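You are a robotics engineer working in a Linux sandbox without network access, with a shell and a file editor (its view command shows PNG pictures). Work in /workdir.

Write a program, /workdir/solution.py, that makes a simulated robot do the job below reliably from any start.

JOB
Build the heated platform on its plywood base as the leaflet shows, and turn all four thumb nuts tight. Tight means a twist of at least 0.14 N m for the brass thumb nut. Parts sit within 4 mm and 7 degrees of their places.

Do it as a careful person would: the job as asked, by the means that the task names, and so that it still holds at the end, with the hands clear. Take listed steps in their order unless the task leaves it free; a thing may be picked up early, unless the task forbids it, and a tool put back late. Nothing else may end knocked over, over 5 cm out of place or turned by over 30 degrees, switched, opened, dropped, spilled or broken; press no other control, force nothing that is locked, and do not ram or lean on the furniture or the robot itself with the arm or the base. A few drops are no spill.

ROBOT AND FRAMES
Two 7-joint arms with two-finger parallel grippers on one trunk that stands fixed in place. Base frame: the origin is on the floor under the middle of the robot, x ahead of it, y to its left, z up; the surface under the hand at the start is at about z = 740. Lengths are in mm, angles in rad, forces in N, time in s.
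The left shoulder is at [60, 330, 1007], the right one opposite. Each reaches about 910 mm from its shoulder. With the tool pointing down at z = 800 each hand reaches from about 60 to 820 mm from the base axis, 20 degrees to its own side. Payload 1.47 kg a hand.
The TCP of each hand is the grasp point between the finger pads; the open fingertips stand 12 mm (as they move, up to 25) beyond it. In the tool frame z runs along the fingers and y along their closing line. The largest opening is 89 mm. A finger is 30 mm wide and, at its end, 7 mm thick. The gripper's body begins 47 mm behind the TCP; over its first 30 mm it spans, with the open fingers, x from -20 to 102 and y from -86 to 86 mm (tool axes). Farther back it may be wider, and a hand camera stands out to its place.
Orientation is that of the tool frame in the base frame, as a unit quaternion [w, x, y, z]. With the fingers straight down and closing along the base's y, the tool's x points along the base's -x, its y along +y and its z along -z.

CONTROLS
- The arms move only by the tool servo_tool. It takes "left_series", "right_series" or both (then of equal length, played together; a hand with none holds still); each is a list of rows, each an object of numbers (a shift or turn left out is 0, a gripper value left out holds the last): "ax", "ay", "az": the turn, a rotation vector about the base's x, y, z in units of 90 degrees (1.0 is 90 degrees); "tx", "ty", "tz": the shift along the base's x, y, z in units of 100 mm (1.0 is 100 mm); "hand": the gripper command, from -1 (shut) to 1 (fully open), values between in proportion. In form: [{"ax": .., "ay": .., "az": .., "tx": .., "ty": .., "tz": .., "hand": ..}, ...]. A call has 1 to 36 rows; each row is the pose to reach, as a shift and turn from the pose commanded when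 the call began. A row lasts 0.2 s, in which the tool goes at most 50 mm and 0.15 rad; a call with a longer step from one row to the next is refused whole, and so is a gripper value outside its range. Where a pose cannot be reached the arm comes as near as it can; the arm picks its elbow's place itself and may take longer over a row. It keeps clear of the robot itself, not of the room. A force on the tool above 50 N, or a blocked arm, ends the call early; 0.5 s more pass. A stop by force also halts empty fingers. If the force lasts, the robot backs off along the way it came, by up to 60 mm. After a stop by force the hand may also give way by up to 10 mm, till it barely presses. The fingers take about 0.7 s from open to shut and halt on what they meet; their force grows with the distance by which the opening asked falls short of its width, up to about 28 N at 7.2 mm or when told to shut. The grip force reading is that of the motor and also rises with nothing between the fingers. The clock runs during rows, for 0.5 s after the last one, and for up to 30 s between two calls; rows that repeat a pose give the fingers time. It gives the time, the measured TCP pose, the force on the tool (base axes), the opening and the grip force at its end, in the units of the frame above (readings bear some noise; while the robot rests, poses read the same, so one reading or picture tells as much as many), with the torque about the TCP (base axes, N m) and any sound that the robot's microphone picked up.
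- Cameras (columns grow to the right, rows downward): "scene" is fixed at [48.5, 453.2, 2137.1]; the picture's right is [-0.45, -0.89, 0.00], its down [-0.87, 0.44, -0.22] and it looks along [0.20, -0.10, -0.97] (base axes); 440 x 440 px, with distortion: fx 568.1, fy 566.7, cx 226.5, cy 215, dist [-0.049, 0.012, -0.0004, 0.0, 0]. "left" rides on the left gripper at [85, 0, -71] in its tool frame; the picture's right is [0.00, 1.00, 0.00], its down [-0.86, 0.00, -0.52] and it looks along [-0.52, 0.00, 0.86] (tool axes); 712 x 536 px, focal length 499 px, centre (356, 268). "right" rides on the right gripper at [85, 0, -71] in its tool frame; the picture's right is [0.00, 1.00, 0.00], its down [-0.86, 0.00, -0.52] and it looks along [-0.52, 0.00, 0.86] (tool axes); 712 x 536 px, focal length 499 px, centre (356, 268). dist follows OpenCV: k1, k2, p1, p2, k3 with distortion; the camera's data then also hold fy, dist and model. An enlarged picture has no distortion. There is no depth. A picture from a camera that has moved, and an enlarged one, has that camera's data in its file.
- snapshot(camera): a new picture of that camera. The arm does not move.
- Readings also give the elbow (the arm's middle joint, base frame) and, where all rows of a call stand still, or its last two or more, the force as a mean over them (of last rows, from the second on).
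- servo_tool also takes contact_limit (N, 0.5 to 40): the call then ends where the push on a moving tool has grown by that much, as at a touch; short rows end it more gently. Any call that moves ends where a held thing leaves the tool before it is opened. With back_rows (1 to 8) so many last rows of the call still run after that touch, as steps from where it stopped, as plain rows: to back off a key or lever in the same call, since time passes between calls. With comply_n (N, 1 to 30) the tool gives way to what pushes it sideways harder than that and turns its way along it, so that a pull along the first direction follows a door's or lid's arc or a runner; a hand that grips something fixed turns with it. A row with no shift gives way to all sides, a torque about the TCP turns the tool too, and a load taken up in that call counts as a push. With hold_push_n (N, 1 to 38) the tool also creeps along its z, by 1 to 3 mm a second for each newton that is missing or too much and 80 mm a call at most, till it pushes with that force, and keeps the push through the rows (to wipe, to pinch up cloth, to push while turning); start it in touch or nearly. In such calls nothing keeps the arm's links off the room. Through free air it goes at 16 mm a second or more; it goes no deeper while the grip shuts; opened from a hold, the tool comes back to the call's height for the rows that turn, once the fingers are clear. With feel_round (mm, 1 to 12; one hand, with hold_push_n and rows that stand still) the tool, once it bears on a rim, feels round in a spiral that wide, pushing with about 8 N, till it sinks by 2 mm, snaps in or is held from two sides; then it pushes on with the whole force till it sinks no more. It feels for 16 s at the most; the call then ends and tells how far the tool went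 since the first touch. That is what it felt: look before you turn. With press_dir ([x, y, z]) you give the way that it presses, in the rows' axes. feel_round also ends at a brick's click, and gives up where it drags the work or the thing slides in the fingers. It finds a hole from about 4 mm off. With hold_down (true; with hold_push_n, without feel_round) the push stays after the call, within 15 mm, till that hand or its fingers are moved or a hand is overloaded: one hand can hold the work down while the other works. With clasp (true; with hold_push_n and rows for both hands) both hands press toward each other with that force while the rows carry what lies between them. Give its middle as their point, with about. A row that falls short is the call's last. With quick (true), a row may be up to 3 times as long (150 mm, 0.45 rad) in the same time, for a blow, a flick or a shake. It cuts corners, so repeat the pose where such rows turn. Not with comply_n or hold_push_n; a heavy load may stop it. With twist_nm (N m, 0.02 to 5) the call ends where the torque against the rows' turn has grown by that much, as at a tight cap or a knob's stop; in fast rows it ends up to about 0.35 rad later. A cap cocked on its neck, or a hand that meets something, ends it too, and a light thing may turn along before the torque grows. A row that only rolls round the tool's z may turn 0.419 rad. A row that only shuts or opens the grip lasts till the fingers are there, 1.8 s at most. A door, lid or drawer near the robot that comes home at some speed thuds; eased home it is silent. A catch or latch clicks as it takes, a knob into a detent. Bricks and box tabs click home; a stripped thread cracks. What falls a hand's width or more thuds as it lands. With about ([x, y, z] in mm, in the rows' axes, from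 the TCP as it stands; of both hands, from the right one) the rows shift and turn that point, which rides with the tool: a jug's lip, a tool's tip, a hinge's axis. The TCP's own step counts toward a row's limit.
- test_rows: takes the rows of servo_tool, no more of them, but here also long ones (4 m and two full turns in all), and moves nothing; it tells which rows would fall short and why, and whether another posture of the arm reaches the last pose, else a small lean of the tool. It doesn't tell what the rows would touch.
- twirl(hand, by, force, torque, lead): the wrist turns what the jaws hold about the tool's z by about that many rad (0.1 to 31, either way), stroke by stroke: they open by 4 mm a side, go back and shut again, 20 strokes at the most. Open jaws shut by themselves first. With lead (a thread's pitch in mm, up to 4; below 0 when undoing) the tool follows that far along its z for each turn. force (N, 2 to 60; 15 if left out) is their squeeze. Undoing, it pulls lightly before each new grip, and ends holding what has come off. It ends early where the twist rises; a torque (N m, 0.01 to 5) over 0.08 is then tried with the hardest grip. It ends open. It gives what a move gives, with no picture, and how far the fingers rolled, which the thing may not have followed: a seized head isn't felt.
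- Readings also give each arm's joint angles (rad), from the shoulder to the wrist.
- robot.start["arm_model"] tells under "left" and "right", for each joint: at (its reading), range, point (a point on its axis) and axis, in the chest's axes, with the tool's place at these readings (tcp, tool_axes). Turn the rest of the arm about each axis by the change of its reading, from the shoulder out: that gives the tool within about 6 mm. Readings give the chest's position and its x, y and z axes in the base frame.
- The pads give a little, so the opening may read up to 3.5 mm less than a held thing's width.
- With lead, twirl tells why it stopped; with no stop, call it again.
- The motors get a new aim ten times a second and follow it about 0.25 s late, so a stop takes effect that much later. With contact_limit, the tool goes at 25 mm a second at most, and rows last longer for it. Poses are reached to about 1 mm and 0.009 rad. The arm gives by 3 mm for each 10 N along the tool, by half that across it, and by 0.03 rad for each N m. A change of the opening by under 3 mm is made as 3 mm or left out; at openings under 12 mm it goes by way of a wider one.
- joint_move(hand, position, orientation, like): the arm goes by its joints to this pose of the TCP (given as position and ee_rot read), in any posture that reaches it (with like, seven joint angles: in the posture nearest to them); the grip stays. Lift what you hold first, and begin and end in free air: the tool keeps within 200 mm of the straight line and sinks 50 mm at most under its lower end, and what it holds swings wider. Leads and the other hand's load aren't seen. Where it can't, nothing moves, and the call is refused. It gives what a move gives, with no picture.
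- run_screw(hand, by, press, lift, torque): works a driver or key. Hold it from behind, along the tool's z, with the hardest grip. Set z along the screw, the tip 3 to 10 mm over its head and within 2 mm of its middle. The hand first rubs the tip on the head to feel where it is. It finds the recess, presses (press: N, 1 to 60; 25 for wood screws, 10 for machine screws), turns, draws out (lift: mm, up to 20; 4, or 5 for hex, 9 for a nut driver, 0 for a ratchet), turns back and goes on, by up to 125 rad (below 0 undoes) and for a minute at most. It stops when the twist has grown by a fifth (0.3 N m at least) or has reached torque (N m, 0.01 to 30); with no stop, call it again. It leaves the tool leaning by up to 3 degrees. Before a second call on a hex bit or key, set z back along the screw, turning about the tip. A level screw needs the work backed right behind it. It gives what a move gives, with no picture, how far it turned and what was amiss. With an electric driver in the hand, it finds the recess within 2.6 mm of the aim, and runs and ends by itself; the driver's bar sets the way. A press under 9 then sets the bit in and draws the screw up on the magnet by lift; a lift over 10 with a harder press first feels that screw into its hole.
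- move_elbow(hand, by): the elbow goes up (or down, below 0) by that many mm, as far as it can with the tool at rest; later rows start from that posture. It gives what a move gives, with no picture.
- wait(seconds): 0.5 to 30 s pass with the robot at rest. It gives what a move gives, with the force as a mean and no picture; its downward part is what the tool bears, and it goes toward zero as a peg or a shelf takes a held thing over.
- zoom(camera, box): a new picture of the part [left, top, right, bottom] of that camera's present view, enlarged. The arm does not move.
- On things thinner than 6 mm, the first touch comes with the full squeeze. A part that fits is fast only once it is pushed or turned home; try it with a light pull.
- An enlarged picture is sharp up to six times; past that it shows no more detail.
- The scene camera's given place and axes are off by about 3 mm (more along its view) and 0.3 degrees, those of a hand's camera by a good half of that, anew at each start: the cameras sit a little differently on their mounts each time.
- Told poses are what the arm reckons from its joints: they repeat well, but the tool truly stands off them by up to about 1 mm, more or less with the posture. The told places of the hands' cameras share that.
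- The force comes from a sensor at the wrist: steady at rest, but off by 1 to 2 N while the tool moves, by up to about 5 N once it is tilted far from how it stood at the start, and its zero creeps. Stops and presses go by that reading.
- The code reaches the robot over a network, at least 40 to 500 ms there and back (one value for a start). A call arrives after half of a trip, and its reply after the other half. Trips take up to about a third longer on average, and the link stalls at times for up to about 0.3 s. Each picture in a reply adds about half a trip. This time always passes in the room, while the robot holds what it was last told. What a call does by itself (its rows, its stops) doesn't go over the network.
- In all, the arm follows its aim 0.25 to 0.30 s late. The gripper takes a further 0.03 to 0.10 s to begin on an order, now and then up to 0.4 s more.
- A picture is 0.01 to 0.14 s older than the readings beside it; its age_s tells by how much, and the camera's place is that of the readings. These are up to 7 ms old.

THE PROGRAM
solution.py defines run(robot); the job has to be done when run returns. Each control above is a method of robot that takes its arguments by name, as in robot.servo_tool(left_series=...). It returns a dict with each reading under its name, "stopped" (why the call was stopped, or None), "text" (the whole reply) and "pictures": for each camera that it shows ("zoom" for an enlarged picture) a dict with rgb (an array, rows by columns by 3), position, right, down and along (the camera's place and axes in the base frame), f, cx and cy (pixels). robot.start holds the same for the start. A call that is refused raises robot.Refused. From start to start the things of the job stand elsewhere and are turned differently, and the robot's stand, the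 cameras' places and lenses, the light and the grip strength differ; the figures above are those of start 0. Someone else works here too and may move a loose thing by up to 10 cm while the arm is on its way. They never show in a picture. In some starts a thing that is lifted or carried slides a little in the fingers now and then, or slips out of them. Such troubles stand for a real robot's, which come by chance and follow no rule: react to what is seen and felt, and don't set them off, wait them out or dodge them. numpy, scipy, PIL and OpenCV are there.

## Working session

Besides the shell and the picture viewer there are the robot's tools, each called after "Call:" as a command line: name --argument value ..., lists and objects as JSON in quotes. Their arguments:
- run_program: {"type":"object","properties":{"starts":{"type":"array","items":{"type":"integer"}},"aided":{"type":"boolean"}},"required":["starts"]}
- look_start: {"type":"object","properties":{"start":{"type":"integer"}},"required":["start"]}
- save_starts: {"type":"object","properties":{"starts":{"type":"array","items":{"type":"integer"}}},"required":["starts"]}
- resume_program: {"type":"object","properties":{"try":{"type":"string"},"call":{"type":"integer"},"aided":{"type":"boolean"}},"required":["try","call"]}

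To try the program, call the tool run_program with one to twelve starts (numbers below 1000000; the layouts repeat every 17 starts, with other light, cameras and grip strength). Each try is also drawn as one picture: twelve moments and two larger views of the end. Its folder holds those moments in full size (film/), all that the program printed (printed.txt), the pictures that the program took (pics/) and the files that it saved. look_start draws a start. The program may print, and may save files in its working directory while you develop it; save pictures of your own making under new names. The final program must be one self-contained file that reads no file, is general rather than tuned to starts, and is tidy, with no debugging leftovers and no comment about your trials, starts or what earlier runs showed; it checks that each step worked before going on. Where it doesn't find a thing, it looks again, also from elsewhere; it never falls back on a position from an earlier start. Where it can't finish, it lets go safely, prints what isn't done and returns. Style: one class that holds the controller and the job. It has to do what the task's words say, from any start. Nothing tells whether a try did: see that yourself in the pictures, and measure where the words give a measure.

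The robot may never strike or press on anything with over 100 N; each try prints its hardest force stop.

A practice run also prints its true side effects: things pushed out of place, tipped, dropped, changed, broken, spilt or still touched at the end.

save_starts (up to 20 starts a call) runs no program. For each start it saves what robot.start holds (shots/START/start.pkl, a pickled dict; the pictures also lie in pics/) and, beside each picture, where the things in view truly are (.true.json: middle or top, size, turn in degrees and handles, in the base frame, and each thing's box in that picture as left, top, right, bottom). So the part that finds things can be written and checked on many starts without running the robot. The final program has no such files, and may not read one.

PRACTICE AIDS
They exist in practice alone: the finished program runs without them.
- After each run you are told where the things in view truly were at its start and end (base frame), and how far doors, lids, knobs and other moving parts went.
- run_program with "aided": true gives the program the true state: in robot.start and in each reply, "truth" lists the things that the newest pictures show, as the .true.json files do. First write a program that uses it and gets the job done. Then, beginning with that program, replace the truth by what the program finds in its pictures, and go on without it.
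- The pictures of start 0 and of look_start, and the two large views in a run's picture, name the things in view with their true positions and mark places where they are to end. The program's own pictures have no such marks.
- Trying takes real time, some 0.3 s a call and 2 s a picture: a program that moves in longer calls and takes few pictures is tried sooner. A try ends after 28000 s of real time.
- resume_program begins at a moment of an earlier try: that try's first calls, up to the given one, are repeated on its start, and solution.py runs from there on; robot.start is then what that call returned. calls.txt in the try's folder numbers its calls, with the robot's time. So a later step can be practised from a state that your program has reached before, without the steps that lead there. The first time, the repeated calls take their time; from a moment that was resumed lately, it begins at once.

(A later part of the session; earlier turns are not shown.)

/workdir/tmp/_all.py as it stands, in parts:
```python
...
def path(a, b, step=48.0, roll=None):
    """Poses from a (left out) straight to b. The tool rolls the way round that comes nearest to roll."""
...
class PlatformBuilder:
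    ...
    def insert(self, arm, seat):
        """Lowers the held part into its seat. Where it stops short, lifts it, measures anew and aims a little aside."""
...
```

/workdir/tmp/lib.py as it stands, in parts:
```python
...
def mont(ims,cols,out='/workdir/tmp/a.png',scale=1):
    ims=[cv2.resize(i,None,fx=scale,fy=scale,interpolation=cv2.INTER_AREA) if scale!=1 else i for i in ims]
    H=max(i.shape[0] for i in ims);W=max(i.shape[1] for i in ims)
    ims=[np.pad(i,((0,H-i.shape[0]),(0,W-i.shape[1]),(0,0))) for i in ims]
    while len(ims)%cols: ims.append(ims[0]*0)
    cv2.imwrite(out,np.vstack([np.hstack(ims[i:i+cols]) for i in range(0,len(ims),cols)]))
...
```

```bash
cd /workdir; cat src/i_hands.py src/z_job.py tmp/devbase.py tmp/efull.py lg tmp/lib.py
```

```text
    # ------------------------------------------------------------------------------------------------------ handling

    def pick(self, thing, grasp):
        """Takes a part. Gives False, with the hand still empty, if a close look calls for another grasp."""
        arm, before = grasp.arm, thing.pose
        self.travel(arm, grasp.pose @ grasp.tool @ pose(-STANDOFF * Z), grasp.openings[0])
        self.inspect(arm, thing)
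        shift, turn = gap(before, thing.pose)
        if shift > 4 or turn > 0.2:
            return False
        tool = thing.pose @ inv(before) @ grasp.pose @ grasp.tool
        if self.move(arm, tool @ pose(-0.8 * STANDOFF * Z), tool, step=5, contact_limit=7):
            self.back_off(arm)
            raise RuntimeError("the fingers met something on the way in")
        miss = (inv(self.tool(arm)) @ tool)[:3, 3]
        self.grip(arm, 0)
        if not max(2, grasp.width - 4.5) < self.opening(arm) < grasp.width + 1.5:
            self.grip(arm, grasp.openings[0])
            self.back_off(arm)
            raise RuntimeError("the fingers did not close on it")
        slide = self.way_out(thing, tool, grasp.width)
        arm.held, arm.hold = thing, pose(miss * [1, 0, 1]) @ inv(grasp.tool)
        if slide is not None:
            self.move(arm, shifted(arm.aim, slide + 0.3 * Z), step=5, contact_limit=10)
        if self.move(arm, shifted(arm.aim, 12 * Z), step=5, contact_limit=15):
            raise RuntimeError("it is caught on something")
        return True

    def back_off(self, arm):
        self.move(arm, arm.aim @ pose(-STANDOFF * Z), step=14)

    def close_look(self, arm, kind, where):
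        corners = kind.middle + (extent_of(kind.shape) - kind.middle) * (1 + 8 / kind.radius)
        return self.look(arm, apply(where, corners))

    def inspect(self, arm, thing):
        """Measures a part that is not held from close by, and how it lies. Forgets it if it isn't there."""
        kind, others = thing.kind, self.solids_near(thing.pose[:3, 3], thing.kind.radius + 60, thing)
        view = self.close_look(arm, kind, thing.pose)
        where, share = max(fit([view], kind.shape, thing.pose, LYING, 2, others),
                           settle([view], kind, kind.shape, thing.pose, 4, others), key=lambda f: f[1])
        if share < 0.85 or quarter_turns(kind, where):
            patch = cover(view, [(kind.shape, where)])
            readings = readings_of(view, patch, kind, ways_to_rest(kind, False), self.level_at, others)
            found = [settle([view], kind, kind.shape, r.pose, r.reach, others) for r in readings]
            found = [(p, s - 0.04) for p, s in found if self.overlap(apply(p, kind.points[::2]), thing) < 2.5]
            where, share = max([(where, share), *found], key=lambda f: f[1])
        if share < 0.75:
            where, share = max((where, share + 0.05), settle_leaning([view], kind, where, others), key=lambda f: f[1])
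        if share < 0.5 or not right_colour(view, kind, where, others):
            self.ghosts += [(kind, thing.pose)] * int(thing.score < 0.8)
            self.forget(thing, thing.pose[:3, 3])
            raise RuntimeError("it is not where it was")
        thing.pose = where

    def measure_hold(self, arm, views):
        """Finds how the held part sits in the fingers; it may have slid or turned between them."""
        kind, tool = arm.held.kind, views[0].tool
        guess = tool @ arm.hold
        near = fit(views, kind.shape, guess, (0.8, 0.3, 0.8, 0.006, 0.02, 0.006), axes=tool)
        guesses = turns_within(guess, 0.4, max(1 / kind.radius, 0.025), apply(inv(arm.hold), 16 * Z), tool[:3, 1])
        shifts = lattice(spaced(-9, 9, 0.75), [0], spaced(-9, 9, 0.75)) @ tool[:3, :3].T
        far = [fit(views, kind.shape, where, (3, 0.3, 3, 0.006, 0.1, 0.006), axes=tool)
               for _, where in search(views[-1], kind.shape, guesses, shifts, 0.75, ())[:2]]
        where, share = max((near[0], near[1] + 0.04), *far, key=lambda f: f[1])
        if share < 0.4:
            raise RuntimeError("it does not sit in the fingers as it should")
        arm.hold = inv(tool) @ where

    def measure(self, arm, with_base):
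        """Measures the held part and, in the same pictures, the base. Gives the part's pose."""
        kind = arm.held.kind
        views = [self.look(arm)] if with_base or kind.radius > 45 else []
        if kind.radius <= 45:
            views.append(self.close_look(arm, kind, self.tool(arm) @ arm.hold))
        self.check_load(arm)
        self.measure_hold(arm, views)
        where = views[0].tool @ arm.hold
        if with_base:
            parts = [(shape, p) for shape, p, _ in self.solids_near(self.base[:3, 3], 110)[2:]] + [(kind.shape, where)]
            level = pose((*self.base[:2, 3], MAT_TOP + 9), Z * np.arctan2(self.base[1, 0], self.base[0, 0]))
            base, share = fit(views, BASE, self.base, (2, 2, 1, 0.004, 0.004, 0.01), 3, [(*p, 0.7) for p in parts], mean=level)
            if share < 0.4:
                raise RuntimeError("the base is not where it was")
            self.move_base(base)
        return where

    def line_up(self, arm, goal, entry, on_base):
        """Brings the held part just above a goal, given on the base or the table. Gives the tool's pose at the goal."""
        for _ in range(3):
            where = self.measure(arm, on_base)
            tool = aligned(arm.held.kind, where, self.base @ goal if on_base else goal) @ inv(arm.hold)
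            hover = shifted(tool, Z * (entry + 5))
            shift, turn = gap(arm.aim, hover)
            if turn > 0.5:
                raise RuntimeError("it has turned too far in the fingers")
            if self.move(arm, shifted(hover, Z * max(0, (arm.aim - hover)[2, 3])), hover, step=5, contact_limit=8):
                raise RuntimeError("it met something on the way down")
            self.trim_aim(arm)
            if shift < 20 and turn < 0.08:
                break
        return tool

    def lower(self, arm, tool, force):
        """Goes gently down to just past a pose, or to a touch. Gives how far above that pose the tool stands."""
        self.move(arm, shifted(tool, -1.2 * Z), step=2.4, contact_limit=force)
        return (self.tool(arm) - tool)[2, 3]

    def release(self, arm, opening):
        thing, arm.held = arm.held, None
        thing.pose = self.tool(arm) @ arm.hold
        self.grip(arm, opening)
        self.back_off(arm)

    def set_down(self, grasp):
        arm = grasp.arm
        self.travel(arm, self.raised(arm, grasp.goal @ grasp.tool))
        self.lower(arm, self.line_up(arm, grasp.goal, 0, False), 3)
        thing = arm.held
        self.release(arm, grasp.openings[1])
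        self.inspect(arm, thing)

    def fits(self, kind, where, seat):
        """Whether a part sits down in its seat."""
        goal = aligned(kind, where, self.base @ seat)
        miss = (where - goal)[:3, 3]
        return norm(miss[:2]) < 2.5 and -3 < miss[2] < 2 and gap(where, goal)[1] < min(0.09, 2.5 / kind.radius)

    def seated(self, arm, thing, seat):
        """Looks whether a part that was let go sits in its seat."""
        kind, goal = thing.kind, aligned(thing.kind, thing.pose, self.base @ seat)
        others = self.solids_near(goal[:3, 3], kind.radius + 60, thing)
        where, share = fit([self.close_look(arm, kind, goal)], kind.shape, goal, (0.3, 0.3, 2, 0.03, 0.03, 0.03), 3, others)
        if share > 0.7:
            thing.pose = where
        else:
            self.inspect(arm, thing)
        return self.fits(kind, thing.pose, seat)

    def insert(self, arm, seat):
        """Lowers the held part into its seat. Where it stops short, lifts it, measures anew and aims a little aside."""
        kind = arm.held.kind
        rise = THREAD * (kind is NUT)
        seat = shifted(seat, rise * Z)
        for aside in (0, 0, X, -X, Y, -Y):
            tool = self.line_up(arm, shifted(seat, 0.8 * aside), kind.entry - rise, True)
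            if self.lower(arm, tool, 4) < 2.2 and self.fits(kind, self.measure(arm, True), seat):
                return
            self.move(arm, shifted(arm.aim, Z * (kind.entry - rise + 7 - (arm.aim - tool)[2, 3])), step=5, contact_limit=12)
            self.trim_aim(arm)
        raise RuntimeError("it does not go in")

    def twirl(self, arm, by):
        """Turns the nut between the fingers till something stops it. Gives what that was."""
        for _ in range(5):
            stopped = self.call("twirl", hand=arm.side, by=by, torque=TWIST, lead=np.sign(by) * PITCH)["stopped"]
            self.take_aim(arm)
            if stopped:
                return stopped
        return "no stop"

    def tighten(self, arm):
        """Turns the held nut down its stud and leaves it. Gives whether the twist rose as far as was asked."""
        thing, arm.held = arm.held, None
        stopped = self.twirl(arm, 31)
        thing.pose = self.tool(arm) @ arm.hold
        self.back_off(arm)
        return "rose to the torque" in stopped

    def let_go(self, arm):
        """Sets down whatever the hand still holds, on a free spot and by touch."""
        thing = arm.held
        self.move(arm, self.raised(arm, arm.aim), step=5, contact_limit=25)
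        for spot, _ in self.free_spots(thing, arm):
            points = apply(arm.aim @ arm.hold, thing.kind.points)
            low = min(points[:, 2].min(), apply(arm.aim, self.bulk(arm)[:8])[:, 2].min())
            tool = shifted(arm.aim, spot - [*points.mean(0)[:2], low])
            if posture(arm.chain, tool) is not None:
                self.travel(arm, shifted(tool, 25 * Z))
                self.lower(arm, shifted(tool, -8 * Z), 3)
                break
        self.release(arm, min(self.opening(arm) + 12, FULL_OPENING))
        self.forget(thing, thing.pose[:3, 3])

    # ------------------------------------------------------------------------------------------------------ the steps

    def choose(self, kind, seat):
        """A loose part and a grasp for it, and whether that leads straight to the seat."""
        things = sorted(self.loose(kind), key=lambda t: (t.failures, gap(t.pose, self.base @ seat)[0]))
        for goal, thing in itertools.product((seat, None), things):
            grasp = (goal is None or quarter_turns(kind, thing.pose) == 0) and self.plan(thing, goal)
            if grasp:
                return thing, grasp, goal is not None
        self.forget(things[0], things[0].pose[:3, 3])
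        raise RuntimeError("no grasp is in reach")

    def advance(self, kind, seat):
        """Takes one part into the seat, or one move nearer to it. Gives whether the seat is filled."""
        if self.last_seen is not None or not self.loose(kind):
            self.hunt(kind)
        thing, grasp, direct = self.choose(kind, seat)
        thing.failures += 1
        if self.pick(thing, grasp):
            if direct:
                arm = grasp.arm
                self.travel(arm, self.raised(arm, grasp.goal @ grasp.tool))
                self.insert(arm, seat)
                if kind is NUT:
                    if not self.tighten(arm):
                        raise RuntimeError("it did not get tight")
                else:
                    self.release(arm, grasp.openings[1])
                if not self.seated(arm, thing, seat):
                    raise RuntimeError("it did not stay in its seat")
                thing.seat = seat
                return True
            self.set_down(grasp)
        thing.failures -= 1
        return False

    def install(self, kind, seat):
        for _ in range(12):
            try:
                for arm in self.arms:
                    if arm.held:
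                        self.let_go(arm)
                if self.advance(kind, seat):
                    return True
            except (RuntimeError, self.robot.Refused) as trouble:
                print(f"{kind.name}: {trouble}")
        return False

    def withdraw(self):
        """Sets down anything that is still held, and takes both hands out of the way."""
        for arm in self.arms:
            try:
                if arm.held:
                    self.let_go(arm)
                if self.leaflet is not None:
                    self.park(arm)
            except (RuntimeError, self.robot.Refused) as trouble:
                print(f"withdrawing: {trouble}")

    def build(self):
        steps = [(kind, pose(seat)) for kind, seats in STEPS for seat in seats]
        try:
            self.survey()
            while steps and self.install(*steps[0]):
                steps.pop(0)
        except (RuntimeError, self.robot.Refused) as trouble:
            print(f"survey: {trouble}")
        self.withdraw()
        print("Not fitted: " + ", ".join(kind.name for kind, _ in steps) if steps else "The platform is built.")


def run(robot):
    PlatformBuilder(robot).build()


import pickle, time, os, traceback, base64, zlib
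np.set_printoptions(precision=2, suppress=True, linewidth=200)
FINGER = {0: [186.6, 710.2, 1004.6, 390.3, 30.7, 1064.0], 1: [329.7, 488.7, 1029.3, 385.2, 70.7, 1053.4], 2: [406.4, 495.5, 1086.9, 390.9, 27.1, 1049.6], 3: [405.0, 482.4, 1043.5, 496.7, 22.1, 1043.9], 4: [186.5, 710.3, 1097.0, 461.7, 30.3, 1014.0], 5: [359.0, 531.2, 1096.0, 454.9, 85.6, 1003.8], 6: [419.4, 484.6, 1035.3, 455.5, 81.3, 1027.5], 7: [186.6, 710.1, 988.1, 387.5, 52.1, 1077.4], 8: [401.1, 500.7, 1095.9, 456.9, 76.6, 1028.3], 9: [353.6, 473.7, 1096.1, 390.8, 25.1, 1096.4], 10: [397.5, 532.3, 1086.8, 387.9, 54.6, 1092.1], 11: [358.4, 532.1, 1096.0, 390.3, 35.2, 1091.9], 12: [412.4, 472.6, 1095.8, 462.2, 14.5, 1004.6], 13: [359.5, 400.0, 1084.2, 460.6, 41.1, 1026.6], 14: [397.6, 502.3, 1054.5, 461.9, 27.5, 1082.7], 15: [347.5, 539.4, 1022.2, 459.5, 56.5, 1033.5], 16: [378.9, 508.9, 1070.5, 458.3, 64.3, 1015.5]}
KINDS = dict(S=SPACER, W=WALL, B=BLOCK, M=MOTOR, H=HEATER, C=BAR, N=NUT, G=GEARED, I=IDLER)
def kidx(k): return [i for i, x in enumerate(BIG_FIRST) if x is k][0]
def fp(p): return f"{p[:3, 3]} r{np.degrees(Rotation.from_matrix(p[:3, :3]).as_rotvec())}"
def dp(a, b): return f"d{(b - a)[:3, 3]} r{np.degrees(turn_between(a, b))}"
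_fit = fit
FITS = []
def fit(views, shape, *a, **k):
    r = _fit(views, shape, *a, **k); FITS.append((shape, r[1])); return r
class Dev(PlatformBuilder):
    tries = 4
    def __init__(s, robot, state=None):
        s.n = 0; s.t0 = time.time(); s.f = open('log.txt', 'w'); s.views = []; s.truth = None; s.depth = 0
        super().__init__(robot)
        s.layout = min(FINGER, key=lambda k: norm(np.array(FINGER[k]) - np.r_[robot.start['left_position'], robot.start['right_position']]))
        if state: s.load(state)
    def log(s, *a, out=False):
        t = f"[{s.n} {s.readings['time_s']:.0f}s] " + ' '.join(map(str, a)); s.f.write(t + '\n'); s.f.flush()
        if out: print(t)
    def call(s, control, **k):
        t = s.readings['time_s']
        try: r = super().call(control, **k)
        except s.robot.Refused as e:
            s.log('   REFUSED', control, e, out=True); raise
        s.n += 1
        if r.get('truth'): s.truth = r['truth']
        if control in ('snapshot', 'zoom'): return r
        side = k.get('hand') or ('left' if 'left_series' in k else 'right')
        rows = k.get(side + '_series')
        o = {a: b for a, b in k.items() if not a.endswith('series') and a != 'hand'}
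        d = f"{len(rows)}r {np.array([rows[-1].get(a, 0) * 100 for a in ('tx', 'ty', 'tz')])} h{rows[-1].get('hand', 9):.2f}" if rows else control
        s.log('    ', side[0], d, o or '', f"{r['time_s'] - t:.1f}s ->", np.array(r[side + '_position']), 'F', np.array(r[side + '_force']), 'T', np.array(r[side + '_wrist_torque']), 'o', r[side + '_opening'], r[side + '_finger_force'], (r['stopped'] or '')[:60])
        extra = [l for l in r['text'].split('\n') if l and not l.startswith(('left_', 'right_', 'chest', 'time_s', 'truth'))]
        if control != 'servo_tool' or 'hold_push_n' in k or any('sound' in l or 'hear' in l for l in extra): s.log('       TEXT', ' | '.join(extra)[:600])
        return r
    def look(s, arm, points=None):
        v = super().look(arm, points); v.n = s.n; s.views.append(v); s.views = s.views[-4:]
        os.makedirs('v', exist_ok=True)
        cv2.imwrite(f'v/{s.n}.png', v.rgb[..., ::-1])
        pickle.dump(dict(camera=v.camera, f=v.f, centre=v.centre, tool=v.tool, opening=s.opening(arm), side=arm.side, state=s.state()), open(f'v/{s.n}.pkl', 'wb'))
        return v
    def draw(s, since, items):
        for v in s.views:
            if v.n > since:
                im = v.rgb[..., ::-1].copy()
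                for sh, T in items:
                    for p in edges_in(v, sh, T, [(a, b, 0) for a, b in items if a is not sh])[1]: cv2.circle(im, (int(p[0] * 8), int(p[1] * 8)), 7, (0, 255, 0), -1, cv2.LINE_AA, 3)
                cv2.imwrite(f'v/{v.n}.jpg', im)
    def state(s):
        ti = lambda t: None if t is None else next((i for i, x in enumerate(s.things) if x is t), None)
        return dict(n=s.n, layout=getattr(s, 'layout', 0), mat=s.mat, base=s.base, leaflet=s.leaflet, last_seen=s.last_seen, things=[{**vars(t), 'kind': kidx(t.kind)} for t in s.things],
                    stands=[([i for i, k in enumerate(BIG_FIRST) if k.stand is sh][0], T) for sh, T in s.stands], ghosts=[(kidx(k), T) for k, T in s.ghosts],
                    arms=[{**{k: v for k, v in vars(a).items() if k not in ('chain', 'held')}, 'chain': vars(a.chain), 'held': ti(a.held)} for a in s.arms])
    def load(s, d):
        s.n, s.layout, s.mat, s.base, s.leaflet, s.last_seen = (d[k] for k in ('n', 'layout', 'mat', 'base', 'leaflet', 'last_seen'))
        s.things = [Record(**{**t, 'kind': BIG_FIRST[t['kind']]}) for t in d['things']]
        s.stands = [(BIG_FIRST[i].stand, T) for i, T in d['stands']]; s.ghosts = [(BIG_FIRST[i], T) for i, T in d['ghosts']]
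        for a, e in zip(s.arms, d['arms']):
            vars(a).update({**e, 'chain': Record(**e['chain']), 'held': None if e['held'] is None else s.things[e['held']]})
    def save(s):
        os.makedirs('st', exist_ok=True); pickle.dump(s.state(), open(f'st/{s.n}.pkl', 'wb')); s.log('STATE saved')
    def true_of(s, kind, where):
        if not s.truth: return ''
        ts = s.truth['things'] if isinstance(s.truth, dict) else s.truth
        c = apply(where, kind.middle); ts = [t for t in ts if 'centre' in t]
        t = min(ts, key=lambda t: norm(np.array(t['centre']) - c), default=None)
        return f"truth {t['name']} {np.array(t['centre']) - c} yaw {t.get('yaw')} tilt {t.get('tilt')}" if t and norm(np.array(t['centre']) - c) < 15 else 'no truth'
    def inspect(s, arm, thing):
        n, b = s.n, thing.pose; FITS.clear()
        try: super().inspect(arm, thing)
        finally:
            s.draw(n, [(thing.kind.shape, thing.pose)]); s.log('  inspect', thing.kind.name, fp(thing.pose), dp(b, thing.pose), np.array([f[1] for f in FITS]), s.true_of(thing.kind, thing.pose))
    def measure(s, arm, with_base):
        n, h, b, kind = s.n, arm.hold, s.base, arm.held.kind; FITS.clear()
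        try: return super().measure(arm, with_base)
        finally:
            w = s.views[-1].tool @ arm.hold
            s.draw(n, [(kind.shape, w)] + [(BASE, s.base)] * with_base); s.log('  measure hold', dp(h, arm.hold), 'base', dp(b, s.base), np.array([f[1] for f in FITS]), 'in base', fp(inv(s.base) @ w), s.true_of(kind, w))
    def choose(s, kind, seat):
        t = time.process_time(); thing, g, direct = r = super().choose(kind, seat)
        s.log(' choose', kind.name, thing.pose[:3, 3], 'direct' if direct else 'RELAY', g.arm.side, f'cost {g.cost:.1f} w {g.width} open {g.openings} tool', fp(g.tool), 'tilts', [round(np.degrees(np.arccos(min(1, -(p @ g.tool)[2, 2])))) for p in (g.pose, g.goal)], f'{time.process_time() - t:.1f}cpu')
        return r
    def fits(s, kind, where, seat):
        r = super().fits(kind, where, seat); s.log('  fits', r, dp(aligned(kind, where, s.base @ seat), where)); return r
    def lower(s, arm, tool, force):
        r = super().lower(arm, tool, force); s.log('  lower left', round(r, 2), dp(tool, s.tool(arm))); return r
    def advance(s, kind, seat):
        s.left -= 1
        if s.left < 0: raise KeyboardInterrupt
        try: return super().advance(kind, seat)
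        except RuntimeError as e: s.log('TROUBLE', kind.name, e, out=True); raise
    def install(s, kind, seat):
        s.left = s.tries; t = s.readings['time_s']
        try: r = super().install(kind, seat)
        except KeyboardInterrupt: r = False
        s.log('INSTALL', kind.name, seat[:3, 3], r, f"{s.readings['time_s'] - t:.0f}s real {time.time() - s.t0:.0f}", out=not r); s.save(); return r
    def survey(s):
        super().survey(); s.log('survey missing', [k.name for k in BIG_FIRST if s.missing(k)], 'base', fp(s.base), f'real {time.time() - s.t0:.0f}', out=True); s.save()
    def some(s, text):
        "text like S0 S1 W0 H0:-22"
        for w in text.split():
            kind = KINDS[w[0]]; seat = np.array([x for k, x in STEPS if k is kind][0][int(w[1])], float)
            if ':' in w: seat[2] += float(w.split(':')[1])
            s.install(kind, pose(seat))
    def seated(s, arm, thing, seat):
        n = s.n; FITS.clear(); r = super().seated(arm, thing, seat)
        s.draw(n, [(thing.kind.shape, thing.pose)]); s.log('  seated', r, np.array([f[1] for f in FITS]), s.true_of(thing.kind, thing.pose)); return r
    def hunt(s, kind):
        m = [k.name for k in BIG_FIRST if s.missing(k)]; t = s.readings['time_s']; old = list(s.things)
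        try: super().hunt(kind)
        finally:
            if m: s.log('HUNT', m, '->', [k.name for k in BIG_FIRST if s.missing(k)], [(x.kind.name, fp(x.pose), round(x.score, 2)) for x in s.things if all(x is not o for o in old)], f"{s.readings['time_s'] - t:.0f}s", out=True)

def run(robot):
    b = Dev(robot); b.tries = 6
    b.build()
#!/bin/bash
# lg run from to [all]
awk -v a=$2 -v b=$3 '{n=substr($1,2)+0; if(n>=a&&n<=b)print}' runs/$1/log.txt | grep -v STATE | { if [ -z "$4" ]; then grep -v -E '^\[[0-9]+ [0-9]+s\]      [lr] [0-9]+r .*[0-9] $'; else cat; fi; } | sed -E 's/ h9.00//; s/ +/ /g; s/\[ /[/g; s/ \]/]/g; s/\(left hand\): //; s/the force on the tool changed.*//; s/left joints allow[^|]*\|//; s/truth [a-z ]+\[/tr[/; s/.contact_limit.: /cl/; s/ T \[[^]]*\]//' | cut -c1-${W:-230}
import sys,pickle,glob,os
_src=''.join(open(f).read() for f in sorted(glob.glob('/workdir/src/[a-y]_*.py')))
open('/workdir/tmp/_all.py','w').write(_src)
sys.path.insert(0,'/workdir/tmp')
from _all import *
np.set_printoptions(precision=3,suppress=True,linewidth=170)
def pic(f):
    d=pickle.load(open(f,'rb'))
    return list(d['pictures'].values())[0] if 'pictures' in d else d
def rect(v,T,xr,yr,ppm=4,grid=10):
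    "rectify on plane z=0 of frame T; columns along x, rows along -y"
    xs=np.arange(xr[0],xr[1],1/ppm); ys=np.arange(yr[1],yr[0],-1/ppm)
    P=np.stack([*np.meshgrid(xs,ys),np.zeros((len(ys),len(xs)))],-1)
    im=cv2.remap(v.rgb,project(v,apply(T,P)).astype(np.float32),None,cv2.INTER_CUBIC)[...,::-1].copy()
    ov=im.copy()
    for x in np.arange(np.ceil(xr[0]/grid)*grid,xr[1],grid):
        u=int(round((x-xr[0])*ppm)); cv2.line(ov,(u,0),(u,9999),(0,255,0),1); cv2.putText(im,f'{x:g}',(u+1,10),0,0.35,(0,0,255),1);cv2.putText(ov,f'{x:g}',(u+1,10),0,0.35,(0,0,255),1)
    for y in np.arange(np.ceil(yr[0]/grid)*grid,yr[1],grid):
        u=int(round((yr[1]-y)*ppm)); cv2.line(ov,(0,u),(9999,u),(0,255,0),1); cv2.putText(im,f'{y:g}',(0,u-1),0,0.35,(0,0,255),1);cv2.putText(ov,f'{y:g}',(0,u-1),0,0.35,(0,0,255),1)
    return cv2.addWeighted(im,0.7,ov,0.3,0)
def draw(v,items,im=None,col=(0,255,0)):
    im=v.rgb[...,::-1].copy() if im is None else im
    for sh,T in items:
        _,px,_=edges_in(v,sh,T)
        for p in px: cv2.circle(im,(int(p[0]*8),int(p[1]*8)),8,col,-1,cv2.LINE_AA,3)
    return im
def mont(ims,cols,out='/workdir/tmp/a.png',scale=1):
    ims=[cv2.resize(i,None,fx=scale,fy=scale,interpolation=cv2.INTER_AREA) if scale!=1 else i for i in ims]
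    H=max(i.shape[0] for i in ims);W=max(i.shape[1] for i in ims)
    ims=[np.pad(i,((0,H-i.shape[0]),(0,W-i.shape[1]),(0,0))) for i in ims]
    while len(ims)%cols: ims.append(ims[0]*0)
    cv2.imwrite(out,np.vstack([np.hstack(ims[i:i+cols]) for i in range(0,len(ims),cols)]))
def bundle(make,par,groups,poses,fixed=(),reach=(2,1.2,0.7,0.4,0.3),pspread=(2,2,2,.006,.006,.006),dspread=2.0):
    """fit dims par (dict) of shape make(par) with one pose per group of views"""
    par=dict(par); par0=dict(par); keys=[k for k in par if k not in fixed]; poses=[p.copy() for p in poses]; p0=[p.copy() for p in poses]
    alle=all_edges
    for rc in reach:
      for rep in range(2):
        sh=make(par); shs=[]
        for k in keys:
            e=1e-4; s=make({**par,k:par[k]+e})
            if len(s.points)!=len(sh.points): e=-e; s=make({**par,k:par[k]+e})
            shs.append((s,e))
        A=[];b=[];w=[];wd=[];n=len(keys)+6*len(groups)
        for gi,g in enumerate(groups):
            T=poses[gi]
            for v in g:
                eye=apply(inv(T),v.eye); P,tg=alle(sh,eye); m=~hides(sh,eye,P,-0.12); W=apply(T,P); m&=shows(v,W)
                if not m.any(): continue
                W=W[m]; px=project(v,W); al=unit(project(v,W+0.1*tg[m]@T[:3,:3].T)-px); nr=al[:,::-1]*[-1,1]
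                sc=scale_at(v,W.mean(0)); width=max(rc*sc,2.5); off,cl=nearest_steps(v,px,nr,width)
                mv=np.stack([project(v,W+0.01*d)-px for d in np.eye(3)],-1)/0.01; sl=np.einsum('ni,nij->nj',nr,mv)
                J=np.zeros((len(W),n))
                for j,(s,e) in enumerate(shs):
                    Q=alle(s,eye)[0]
                    if len(Q)==len(P): J[:,j]=np.sum(sl*(apply(T,Q[m])-W),1)/e
                J[:,len(keys)+6*gi:len(keys)+6*gi+6]=np.c_[sl,np.cross(W-T[:3,3],sl)]
                A.append(J/sc);b.append(off/sc);w.append(cl/((0.6/sc)**2+0.05**2));wd.append(np.full(len(W),width/2.5/sc))
        A=np.vstack(A);b,w,wd=map(np.concatenate,(b,w,wd))
        pr=np.r_[np.full(len(keys),1/dspread**2),np.tile(1/np.square(pspread),len(groups))]
        pull=np.r_[[par0[k]-par[k] for k in keys],np.concatenate([np.r_[a[:3,3]-T[:3,3],turn_between(T,a)] for a,T in zip(p0,poses)])]*pr
        x=np.zeros(n)
        for _ in range(4):
            r=w/(1+((b-A@x)/wd)**2)**2; H=A.T@(r[:,None]*A)+np.diag(pr); x=np.linalg.solve(H,A.T@(r*b)+pull)
        for j,k in enumerate(keys): par[k]+=x[j]
        for gi,T in enumerate(poses):
            c=x[len(keys)+6*gi:][:6]; poses[gi]=pose(T[:3,3]+c[:3],pose(turn=c[3:])[:3,:3]@T[:3,:3])
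    sd=np.sqrt(np.diag(np.linalg.inv(H)))
    print(' '.join(f'{k}={par[k]:.2f}({sd[j]:.2f})' for j,k in enumerate(keys)), '| med res %.3f'%np.median(np.abs((b-A@x)[w>0])))
    return par,poses


def tview(p):
    v=view_of(p); v.tool=pose(p['tool'][:3,3],v.camera[:3,:3]@CAMERA[:3,:3].T); o=round(p['opening']*2)/2
    v.screens=[(fingers(o),v.tool,.4),(knuckles(o),v.tool,0)]; return seen_from(v,v.tool@CAMERA)
import time,json
offs=[(0,0),(100,-50),(0,-100),(100,100),(50,0),(150,0),(100,-100),(100,100),(100,-100),(100,50),(100,50),(200,50),(0,0),(200,-50),(150,50),(50,-50),(100,50)]
def survey(s):
    d=glob.glob(f'/workdir/runs/00[89]_start{s}')[0]; out=[]
    for ks in ((0,),(1,2,3)):
        own=[tview(pic(f'{d}/sv{k}.pkl')) for k in ks]; C=true_camera(own); out+=[seen_from(v,v.tool@C) for v in own]
    return out
def fresh(s,cls=PlatformBuilder):
    st=pickle.load(open(f'/workdir/shots/{s}/start.pkl','rb')); return cls(Record(start=st))
def dump(b,f):
    K=BIG_FIRST.index if 0 else (lambda k:[i for i,x in enumerate(BIG_FIRST) if x is k][0])
    pickle.dump(dict(mat=b.mat,base=b.base,leaflet=b.leaflet,things=[(K(t.kind),t.pose,t.score) for t in b.things],stands=[([i for i,k in enumerate(BIG_FIRST) if k.stand is sh][0],T) for sh,T in b.stands]),open(f,'wb'))
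def world(s):
    b=fresh(s); d=pickle.load(open(f'/workdir/tmp/world{s}.pkl','rb')); b.mat,b.base,b.leaflet=d['mat'],d['base'],d['leaflet']
    b.things=[Record(kind=BIG_FIRST[i],pose=T,score=sc,seat=None,failures=0) for i,T,sc in d['things']]; b.stands=[(BIG_FIRST[i].stand,T) for i,T in d['stands']]
    return b
def rv(run,n):
    d=pickle.load(open(f'/workdir/runs/{run}/v/{n}.pkl','rb')); rgb=cv2.imread(f'/workdir/runs/{run}/v/{n}.png')[...,::-1].copy(); o=round(d['opening']*2)/2
    v=Record(camera=d['camera'],eye=d['camera'][:3,3],f=d['f'],rgb=rgb,size=np.array(rgb.shape[1::-1]),centre=d['centre'],cache={},tool=d['tool'],side=d['side'],state=d['state'],opening=d['opening'])
    v.screens=[(fingers(o),v.tool,.4),(knuckles(o),v.tool,0)]; return v
def restore(d,s=None):
    b=fresh(d['layout'] if s is None else s)
    b.mat,b.base,b.leaflet,b.last_seen=(d[k] for k in ('mat','base','leaflet','last_seen'))
    b.things=[Record(**{**t,'kind':BIG_FIRST[t['kind']]}) for t in d['things']]
    b.stands=[(BIG_FIRST[i].stand,T) for i,T in d['stands']]
    for a,e in zip(b.arms,d['arms']): vars(a).update({**e,'chain':Record(**e['chain']),'held':None if e['held'] is None else b.things[e['held']]})
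    return b
def truth(s,name):
    return [t for f in sorted(glob.glob(f'/workdir/shots/{s}/pics/*.true.json')) for t in json.load(open(f))['things'] if name in t['name']]
def fp(p): return f"{p[:3, 3]} r{np.degrees(Rotation.from_matrix(p[:3, :3]).as_rotvec())}"
```

```bash
cd /workdir; ls runs; for r in 011_start12 011_start22 011_start18; do echo == $r; grep -n -E "INSTALL|TROUBLE" runs/$r/log.txt | cut -c1-110 | awk '{printf "%s | ", $0} END{print ""}' | sed -E 's/INSTALL //g; s/ +/ /g' | cut -c1-2600; done
```

```text
002_start1
003_start0
004_start0
005_start0
006_start0
006_start12
007_start12
008_start0
008_start1
008_start2
008_start3
008_start4
008_start5
009_start10
009_start11
009_start12
009_start13
009_start14
009_start15
009_start16
009_start6
009_start7
009_start8
009_start9
010_start0
010_start3
010_start4
010_start8
011_start12
011_start18
011_start22
011_start31
== 011_start12
17:[25 103s] TROUBLE spacer it is not where it was | 37:[42 139s] spacer [-46. 46. 11.] True 112s real 261 | 56:[57 170s] spacer [46. 46. 11.] True 31s real 323 | 75:[72 201s] spacer [-46. -46. 11.] True 31s real 385 | 94:[87 232s] spacer [ 46. -46. 11.] True 32s real 448 | 115:[102 260s] wall [ 0. 62. 0.] True 28s real 503 | 141:[121 294s] wall [ 0. -62. 0.] True 34s real 573 | 162:[139 325s] bearing block [-72. 62. 16.] True 31s real 642 | 183:[157 355s] bearing block [72. 62. 16.] True 31s real 703 | 204:[175 390s] bearing block [-72. -62. 16.] True 35s real 777 | 240:[208 447s] bearing block [ 72. -62. 16.] True 57s real 900 | 286:[251 522s] motor [101.6 38. 0. ] True 74s real 1059 | 306:[265 551s] heater [ 0. 0. 22.] True 29s real 1108 | 325:[278 576s] TROUBLE clamp bar it did not stay in its seat | 343:[291 599s] clamp bar [ 0. 46. 28.6] True 48s real 1234 | 362:[304 626s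] clamp bar [ 0. -46. 28.6] True 27s real 1312 | 384:[320 789s] thumb nut [-46. 46. 41.6] True 163s real 1977 | 406:[336 958s] thumb nut [46. 46. 41.6] True 170s real 2531 | 428:[352 1137s] thumb nut [-46. -46. 41.6] True 179s real 2963 | 452:[369 1317s] thumb nut [ 46. -46. 41.6] True 180s real 3510 | 473:[384 1347s] geared roller [72. 0. 19.] True 31s real 3587 | 502:[405 1390s] idler roller [-72. 0. 19.] True 42s real 3689 | 
== 011_start22
26:[25 73s] spacer [-46. 46. 11.] True 50s real 142 | 45:[40 98s] spacer [46. 46. 11.] True 25s real 190 | 64:[55 121s] spacer [-46. -46. 11.] True 23s real 244 | 83:[70 146s] spacer [ 46. -46. 11.] True 25s real 299 | 104:[85 167s] wall [ 0. 62. 0.] True 22s real 351 | 125:[100 189s] wall [ 0. -62. 0.] True 22s real 400 | 146:[118 212s] bearing block [-72. 62. 16.] True 23s real 458 | 167:[136 233s] bearing block [72. 62. 16.] True 21s real 508 | 188:[154 254s] bearing block [-72. -62. 16.] True 22s real 565 | 209:[172 277s] bearing block [ 72. -62. 16.] True 22s real 618 | 231:[191 308s] motor [101.6 38. 0. ] True 31s real 673 | 250:[204 327s] heater [ 0. 0. 22.] True 20s real 708 | 269:[217 346s] TROUBLE clamp bar it did not stay in its seat | 287:[230 365s] clamp bar [ 0. 46. 28.6] True 38s real 818 | 306:[243 385s] clamp bar [ 0. -46. 28.6] True 20s real 895 | 330:[260 549s] thumb nut [-46. 46. 41.6] True 163s real 1666 | 354:[277 720s] thumb nut [46. 46. 41.6] True 172s real 2118 | 378:[294 894s] thumb nut [-46. -46. 41.6] True 173s real 2654 | 421:[327 1103s] thumb nut [ 46. -46. 41.6] True 209s real 3138 | 442:[342 1126s] geared roller [72. 0. 19.] True 23s real 3199 | 463:[357 1148s] idler roller [-72. 0. 19.] True 22s real 3255 | 
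== 011_start18
26:[25 78s] spacer [-46. 46. 11.] True 55s real 177 | 45:[40 104s] spacer [46. 46. 11.] True 26s real 234 | 64:[55 131s] spacer [-46. -46. 11.] True 27s real 284 | 83:[70 157s] spacer [ 46. -46. 11.] True 26s real 344 | 104:[85 182s] wall [ 0. 62. 0.] True 24s real 396 | 125:[100 206s] wall [ 0. -62. 0.] True 24s real 445 | 146:[118 232s] bearing block [-72. 62. 16.] True 25s real 504 | 172:[141 266s] bearing block [72. 62. 16.] True 34s real 589 | 210:[174 326s] bearing block [-72. -62. 16.] True 60s real 691 | 247:[206 382s] bearing block [ 72. -62. 16.] True 56s real 803 | 269:[225 412s] motor [101.6 38. 0. ] True 30s real 873 | 288:[238 440s] heater [ 0. 0. 22.] True 28s real 919 | 333:[271 494s] TROUBLE clamp bar it does not go in | 359:[292 532s] TROUBLE clamp bar it did not stay in its seat | 399:[323 586s] TROUBLE clamp bar it does not go in | 425:[343 623s] clamp bar [ 0. 46. 28.6] True 183s real 1513 | 445:[357 644s] clamp bar [ 0. -46. 28.6] True 21s real 1574 | 469:[374 817s] thumb nut [-46. 46. 41.6] True 173s real 2458 | 499:[397 997s] TROUBLE thumb nut it did not stay in its seat | 508:[405 1009s] TROUBLE thumb nut the base is not where it was | 549:[440 1064s] thumb nut [46. 46. 41.6] False 247s real 3600 | 
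```

```bash
cd /workdir; W=220 ./lg 011_start22 205 243; echo; W=200 ./lg 011_start22 244 262 a
```

```text
[206 331s] inspect clamp bar [463.05 307.44 754.31] r[0.04 -0.05 75.26] d[0.3 1.52 0.41] r[0.06 -0.01 0.01] [0.95 0.95] tr[-0.05 -1.44 0.69] yaw -105.0 tilt 0
[211 339s] measure hold d[-1.25 0. -1.32] r[0.01 0.34 0.01] base d[-0.06 -0.45 -0.15] r[-0.15 0.08 -0.05] [0.97 0.92 0.91 0.93] in base [0.55 45.19 64.75] r[0.77 -0.35 179.95] tr[-0.27 0.61 -0.13] yaw -90.0 tilt 0
[213 344s] l 12r [0.05 -0.02 -27.61] {cl4} 3.3s -> [619.3 303.7 811.5] F [-0.4 0.3 0.7] o 14.0 27.4 stopped in row 12 
[213 344s] lower left 1.05 d[0.23 0.1 1.05] r[-0.08 0.11 -0.13]
[214 344s] measure hold d[0.11 0.01 -0.16] r[-0.03 0.09 0.] base d[0.07 0.04 0.19] r[0.07 -0.08 -0.05] [0.9 0.88 0.88 0.94] in base [-0.22 46.17 29.57] r[-0.11 0.24 179.97] tr[-0.25 -0.07 -0.2] yaw -90.0 tilt 1
[214 344s] fits True d[0.17 0.22 0.97] r[-0.07 0.15 -0.03]
[217 346s] fits False d[0.36 0.3 0.96] r[0.58 -2.75 0.02]
[217 346s] seated False [0.91] tr[-0.44 -0.16 -1.2] yaw -90.0 tilt 0
[217 346s] TROUBLE clamp bar it did not stay in its seat
[217 346s] choose clamp bar [619.44 303.16 789.2] direct left cost 2.0 w 14 open [24.0, 20.0] tool [0. 0. 23.66] r[180. 0. 0.] tilts [3, 0] 1.9cpu
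[219 350s] inspect clamp bar [619.57 303.24 789.26] r[-1.65 -2.69 89.68] d[0.13 0.08 0.07] r[0.07 0.01 0.01] [0.94 0.94] tr[-0.57 -0.24 -1.26] yaw -90.0 tilt 0
[224 356s] measure hold d[0.18 0.1 0.28] r[0.05 -0.06 -0.] base d[-0.09 0.09 0.08] r[-0.05 0.02 0.02] [0.91 0.81 0.83 0.91] in base [0.5 46.59 63.34] r[0.24 0.15 179.96] tr[-0.58 -0.51 -1.04] yaw -90.0 tilt 3
[226 362s] l 12r [0.22 -0.1 -27.55] {cl4} 3.8s -> [619.2 302.7 813.9] F [-0.3 0.2 0.] o 14.0 27.8 stopped in row 12 
[226 362s] lower left 1.44 d[0.32 -0.24 1.44] r[0.47 -0.11 -0.01]
[227 362s] measure hold d[0.06 -0.01 -0.03] r[0.05 0.05 -0.02] base d[-0.09 -0.1 0.13] r[0.05 -0.02 -0.] [0.82 0.81 0.83 0.97] in base [-0.13 46.48 29.93] r[-0.71 0.15 -179.88] tr[-0.38 0. -0.78] yaw -90.0 tilt 3
[227 362s] fits True d[0.48 0.13 1.33] r[0.45 -0.1 0.12]
[230 365s] fits True d[0.37 0.33 -0.02] r[0.14 0.3 0.14]
[230 365s] seated True [0.94] tr[-0.27 -0.2 -0.43] yaw -90.0 tilt 0
[230 365s] INSTALL clamp bar [0. 46. 28.6] True 38s real 818
[230 365s] choose clamp bar [419.79 178.94 753.97] direct left cost 2.1 w 14 open [24.0, 20.0] tool [0. 0. 22.99] r[180. 0. 0.] tilts [0, 0] 0.5cpu
[232 369s] inspect clamp bar [420.03 179.04 754.33] r[0.07 0.05 31.4] d[0.24 0.11 0.36] r[0.02 -0.03 0.2] [0.96 0.96] tr[-0.03 -0.04 0.67] yaw 31.0 tilt 0
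[237 377s] measure hold d[0.04 -0.01 -0.65] r[-0.02 0.55 0.04] base d[0.37 -0.6 -0.18] r[0.02 -0.05 0.09] [0.9 0.89 0.87 0.77] in base [-1.78 -46.06 63.99] r[0.01 -0.11 179.88] tr[-0.14 -0.45 0.43] yaw 90.0 tilt 0
[239 382s] lower left 0.19 d[-0.43 0.06 0.19] r[0.11 -0.02 0.35]
[240 382s] measure hold d[0.33 -0.02 -0.4] r[-0.03 0.33 -0.02] base d[-0.47 0.61 -0.37] r[-0. 0.13 0.09] [0.76 0.71 0.67 0.87] in base [0.1 -46.02 29.45] r[-0.72 0.35 -179.7] tr[0.18 -0.13 -0.77] yaw 90.0 tilt 0
[240 382s] fits True d[-0.02 -0.1 0.85] r[0.46 -0.22 0.3]
[243 385s] fits True d[0.38 0.07 1.64] r[0.9 -0.79 0.23]
[243 385s] seated True [0.93] tr[-0.23 -0.3 -1.56] yaw 90.0 tilt 0
[243 385s] INSTALL clamp bar [0. -46. 28.6] True 20s real 895
[243 385s] choose thumb nut [545.51 62.55 756.89] direct left cost 2.8 w 22 open [32.0, 28.0] tool [0. 0. 18.35] r[127.28 127.28 0.] tilts [0, 0] 0.8cpu

[244 389s] l 8r [18.33 -240.57 -33.77] h-0.28 3.7s -> [545.9 62.1 815.] F [-0.3 0.8 0.] o 32.0 0.0 
[245 389s] inspect thumb nut [545.81 61.37 757.02] r[0.02 0. -0.] d[0.3 -1.19 0.13] r[-0. -0.01 -0.] [0.79 0.8 0.81 0.29 0.29 0.34] no truth
[246 392s] l 9r [0.19 -1.07 -39.81] {cl7} 3.2s -> [545.2 61.3 774.9] F [-0.4 0.5 0.1] o 32.0 0.0 
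[247 393s] l 1r [0. 0. 0.] h-1.00 1.1s -> [545.2 61.4 775.3] F [-0.6 0.7 1.] o 22.0 28.0 
[248 395s] l 3r [0. 0. 12.] {cl15} 1.2s -> [545.9 61.1 787.1] F [-0.3 0.5 -0.3] o 22.0 27.9 
[249 397s] l 10r [73.17 287.64 56.52] 2.8s -> [618.7 349.4 844.3] F [-0.5 0.5 -0.1] o 22.0 27.7 
[251 397s] measure hold d[0.13 -0.07 -0.04] r[-0.03 0.03 0.] base d[0.31 0.33 -0.03] r[0.08 -0.17 -0.08] [0.9 0.91 0.91 0.98] in base [-46.4 45.47 67.05] r[-0.2 -0.16 93.02] no truth
[252 400s] l 3r [0.34 -0.12 -8.73] {cl8} 2.2s -> [619.1 348.5 835.3] F [-0.4 0.5 -0.1] o 22.0 28.4 
[253 402s] l 6r [0.03 0.09 -13.41] {cl4} 1.9s -> [618.6 349. 823.1] F [-2. 1. 2.5] o 22.0 27.8 
[253 402s] lower left 0.05 d[-0.66 0.03 0.05] r[-0.24 0.08 -0.07]
[255 402s] measure hold d[-0.04 0.05 -0.04] r[-0.02 0.57 0.] base d[0.29 0.05 0.29] r[-0.18 0.08 0.14] [0.93 0.92 0.91 0.83] in base [-45.62 45.13 45.81] r[0.47 0.4 92.87] no truth
[255 402s] fits True d[-0.87 -0.38 0.01] r[0.55 -0.03 0.]
[256 465s] l twirl {'by': 31, 'torque': 0.2, 'lead': np.float64(0.7)} 63.1s -> [618.4 350.3 819.9] F [-0.6 0.6 0.] o 32.8 0.2 
[256 465s] TEXT fingers rolled: 20.595 | strokes: 7
[257 525s] l twirl {'by': 31, 'torque': 0.2, 'lead': np.float64(0.7)} 60.3s -> [618.4 348.7 818.8] F [-0.5 0.6 0.1] o 32.8 0.0 
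[257 525s] TEXT fingers rolled: 15.708 | strokes: 6
[258 547s] l twirl {'by': 31, 'torque': 0.2, 'lead': np.float64(0.7)} 22.4s -> [618.5 347.9 818.7] F [-0.6 0.6 0.] o 32.0 0.0 the twist at the wrist rose to the torque asked for
[258 547s] TEXT fingers rolled: 1.466 | strokes: 3 | stopped: the twist at the wrist rose to the torque asked for
[259 549s] l 3r [-0.07 0.43 40.] 1.3s -> [618.1 349. 858.1] F [-0.5 0.5 0.2] o 32.0 0.0 
[260 549s] fits True d[0.45 -0.4 -1.06] r[-0.05 -0.91 0.]
[260 549s] seated True [0.81] no truth
[260 549s] INSTALL thumb nut [-46. 46. 41.6] True 163s real 1666
[260 549s] choose thumb nut [529.38 -34.3 756.88] direct left cost 2.7 w 22 open [32.0, 28.0] tool [0. 0. 18.35] r[127.28 127.28 0.] tilts [0, 0] 0.6cpu
[261 552s] l 11r [-89.04 -382.6 -43.47] h-0.28 3.9s -> [529.2 -34.4 815.2] F [-0.3 0.6 0.1] o 32.0 0.0 
[262 552s] inspect thumb nut [530.22 -33.72 756.93] r[-0.02 0.01 0.] d[0.84 0.58 0.05] r[-0. -0. 0.] [0.8 0.8 0.8 0.32 0.3 0.34] no truth
```

```bash
cd /workdir; python3 - <<'E'
import sys; sys.path.insert(0,'tmp')
from lib import *
ims=[cv2.imread(f'runs/011_start22/v/{n}.jpg') for n in (206,211,214,217)]+[cv2.imread(f'runs/011_start22/v/{n}.png') for n in (214,217)]
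mont(ims,2)
E
```

```text
(no output)
```

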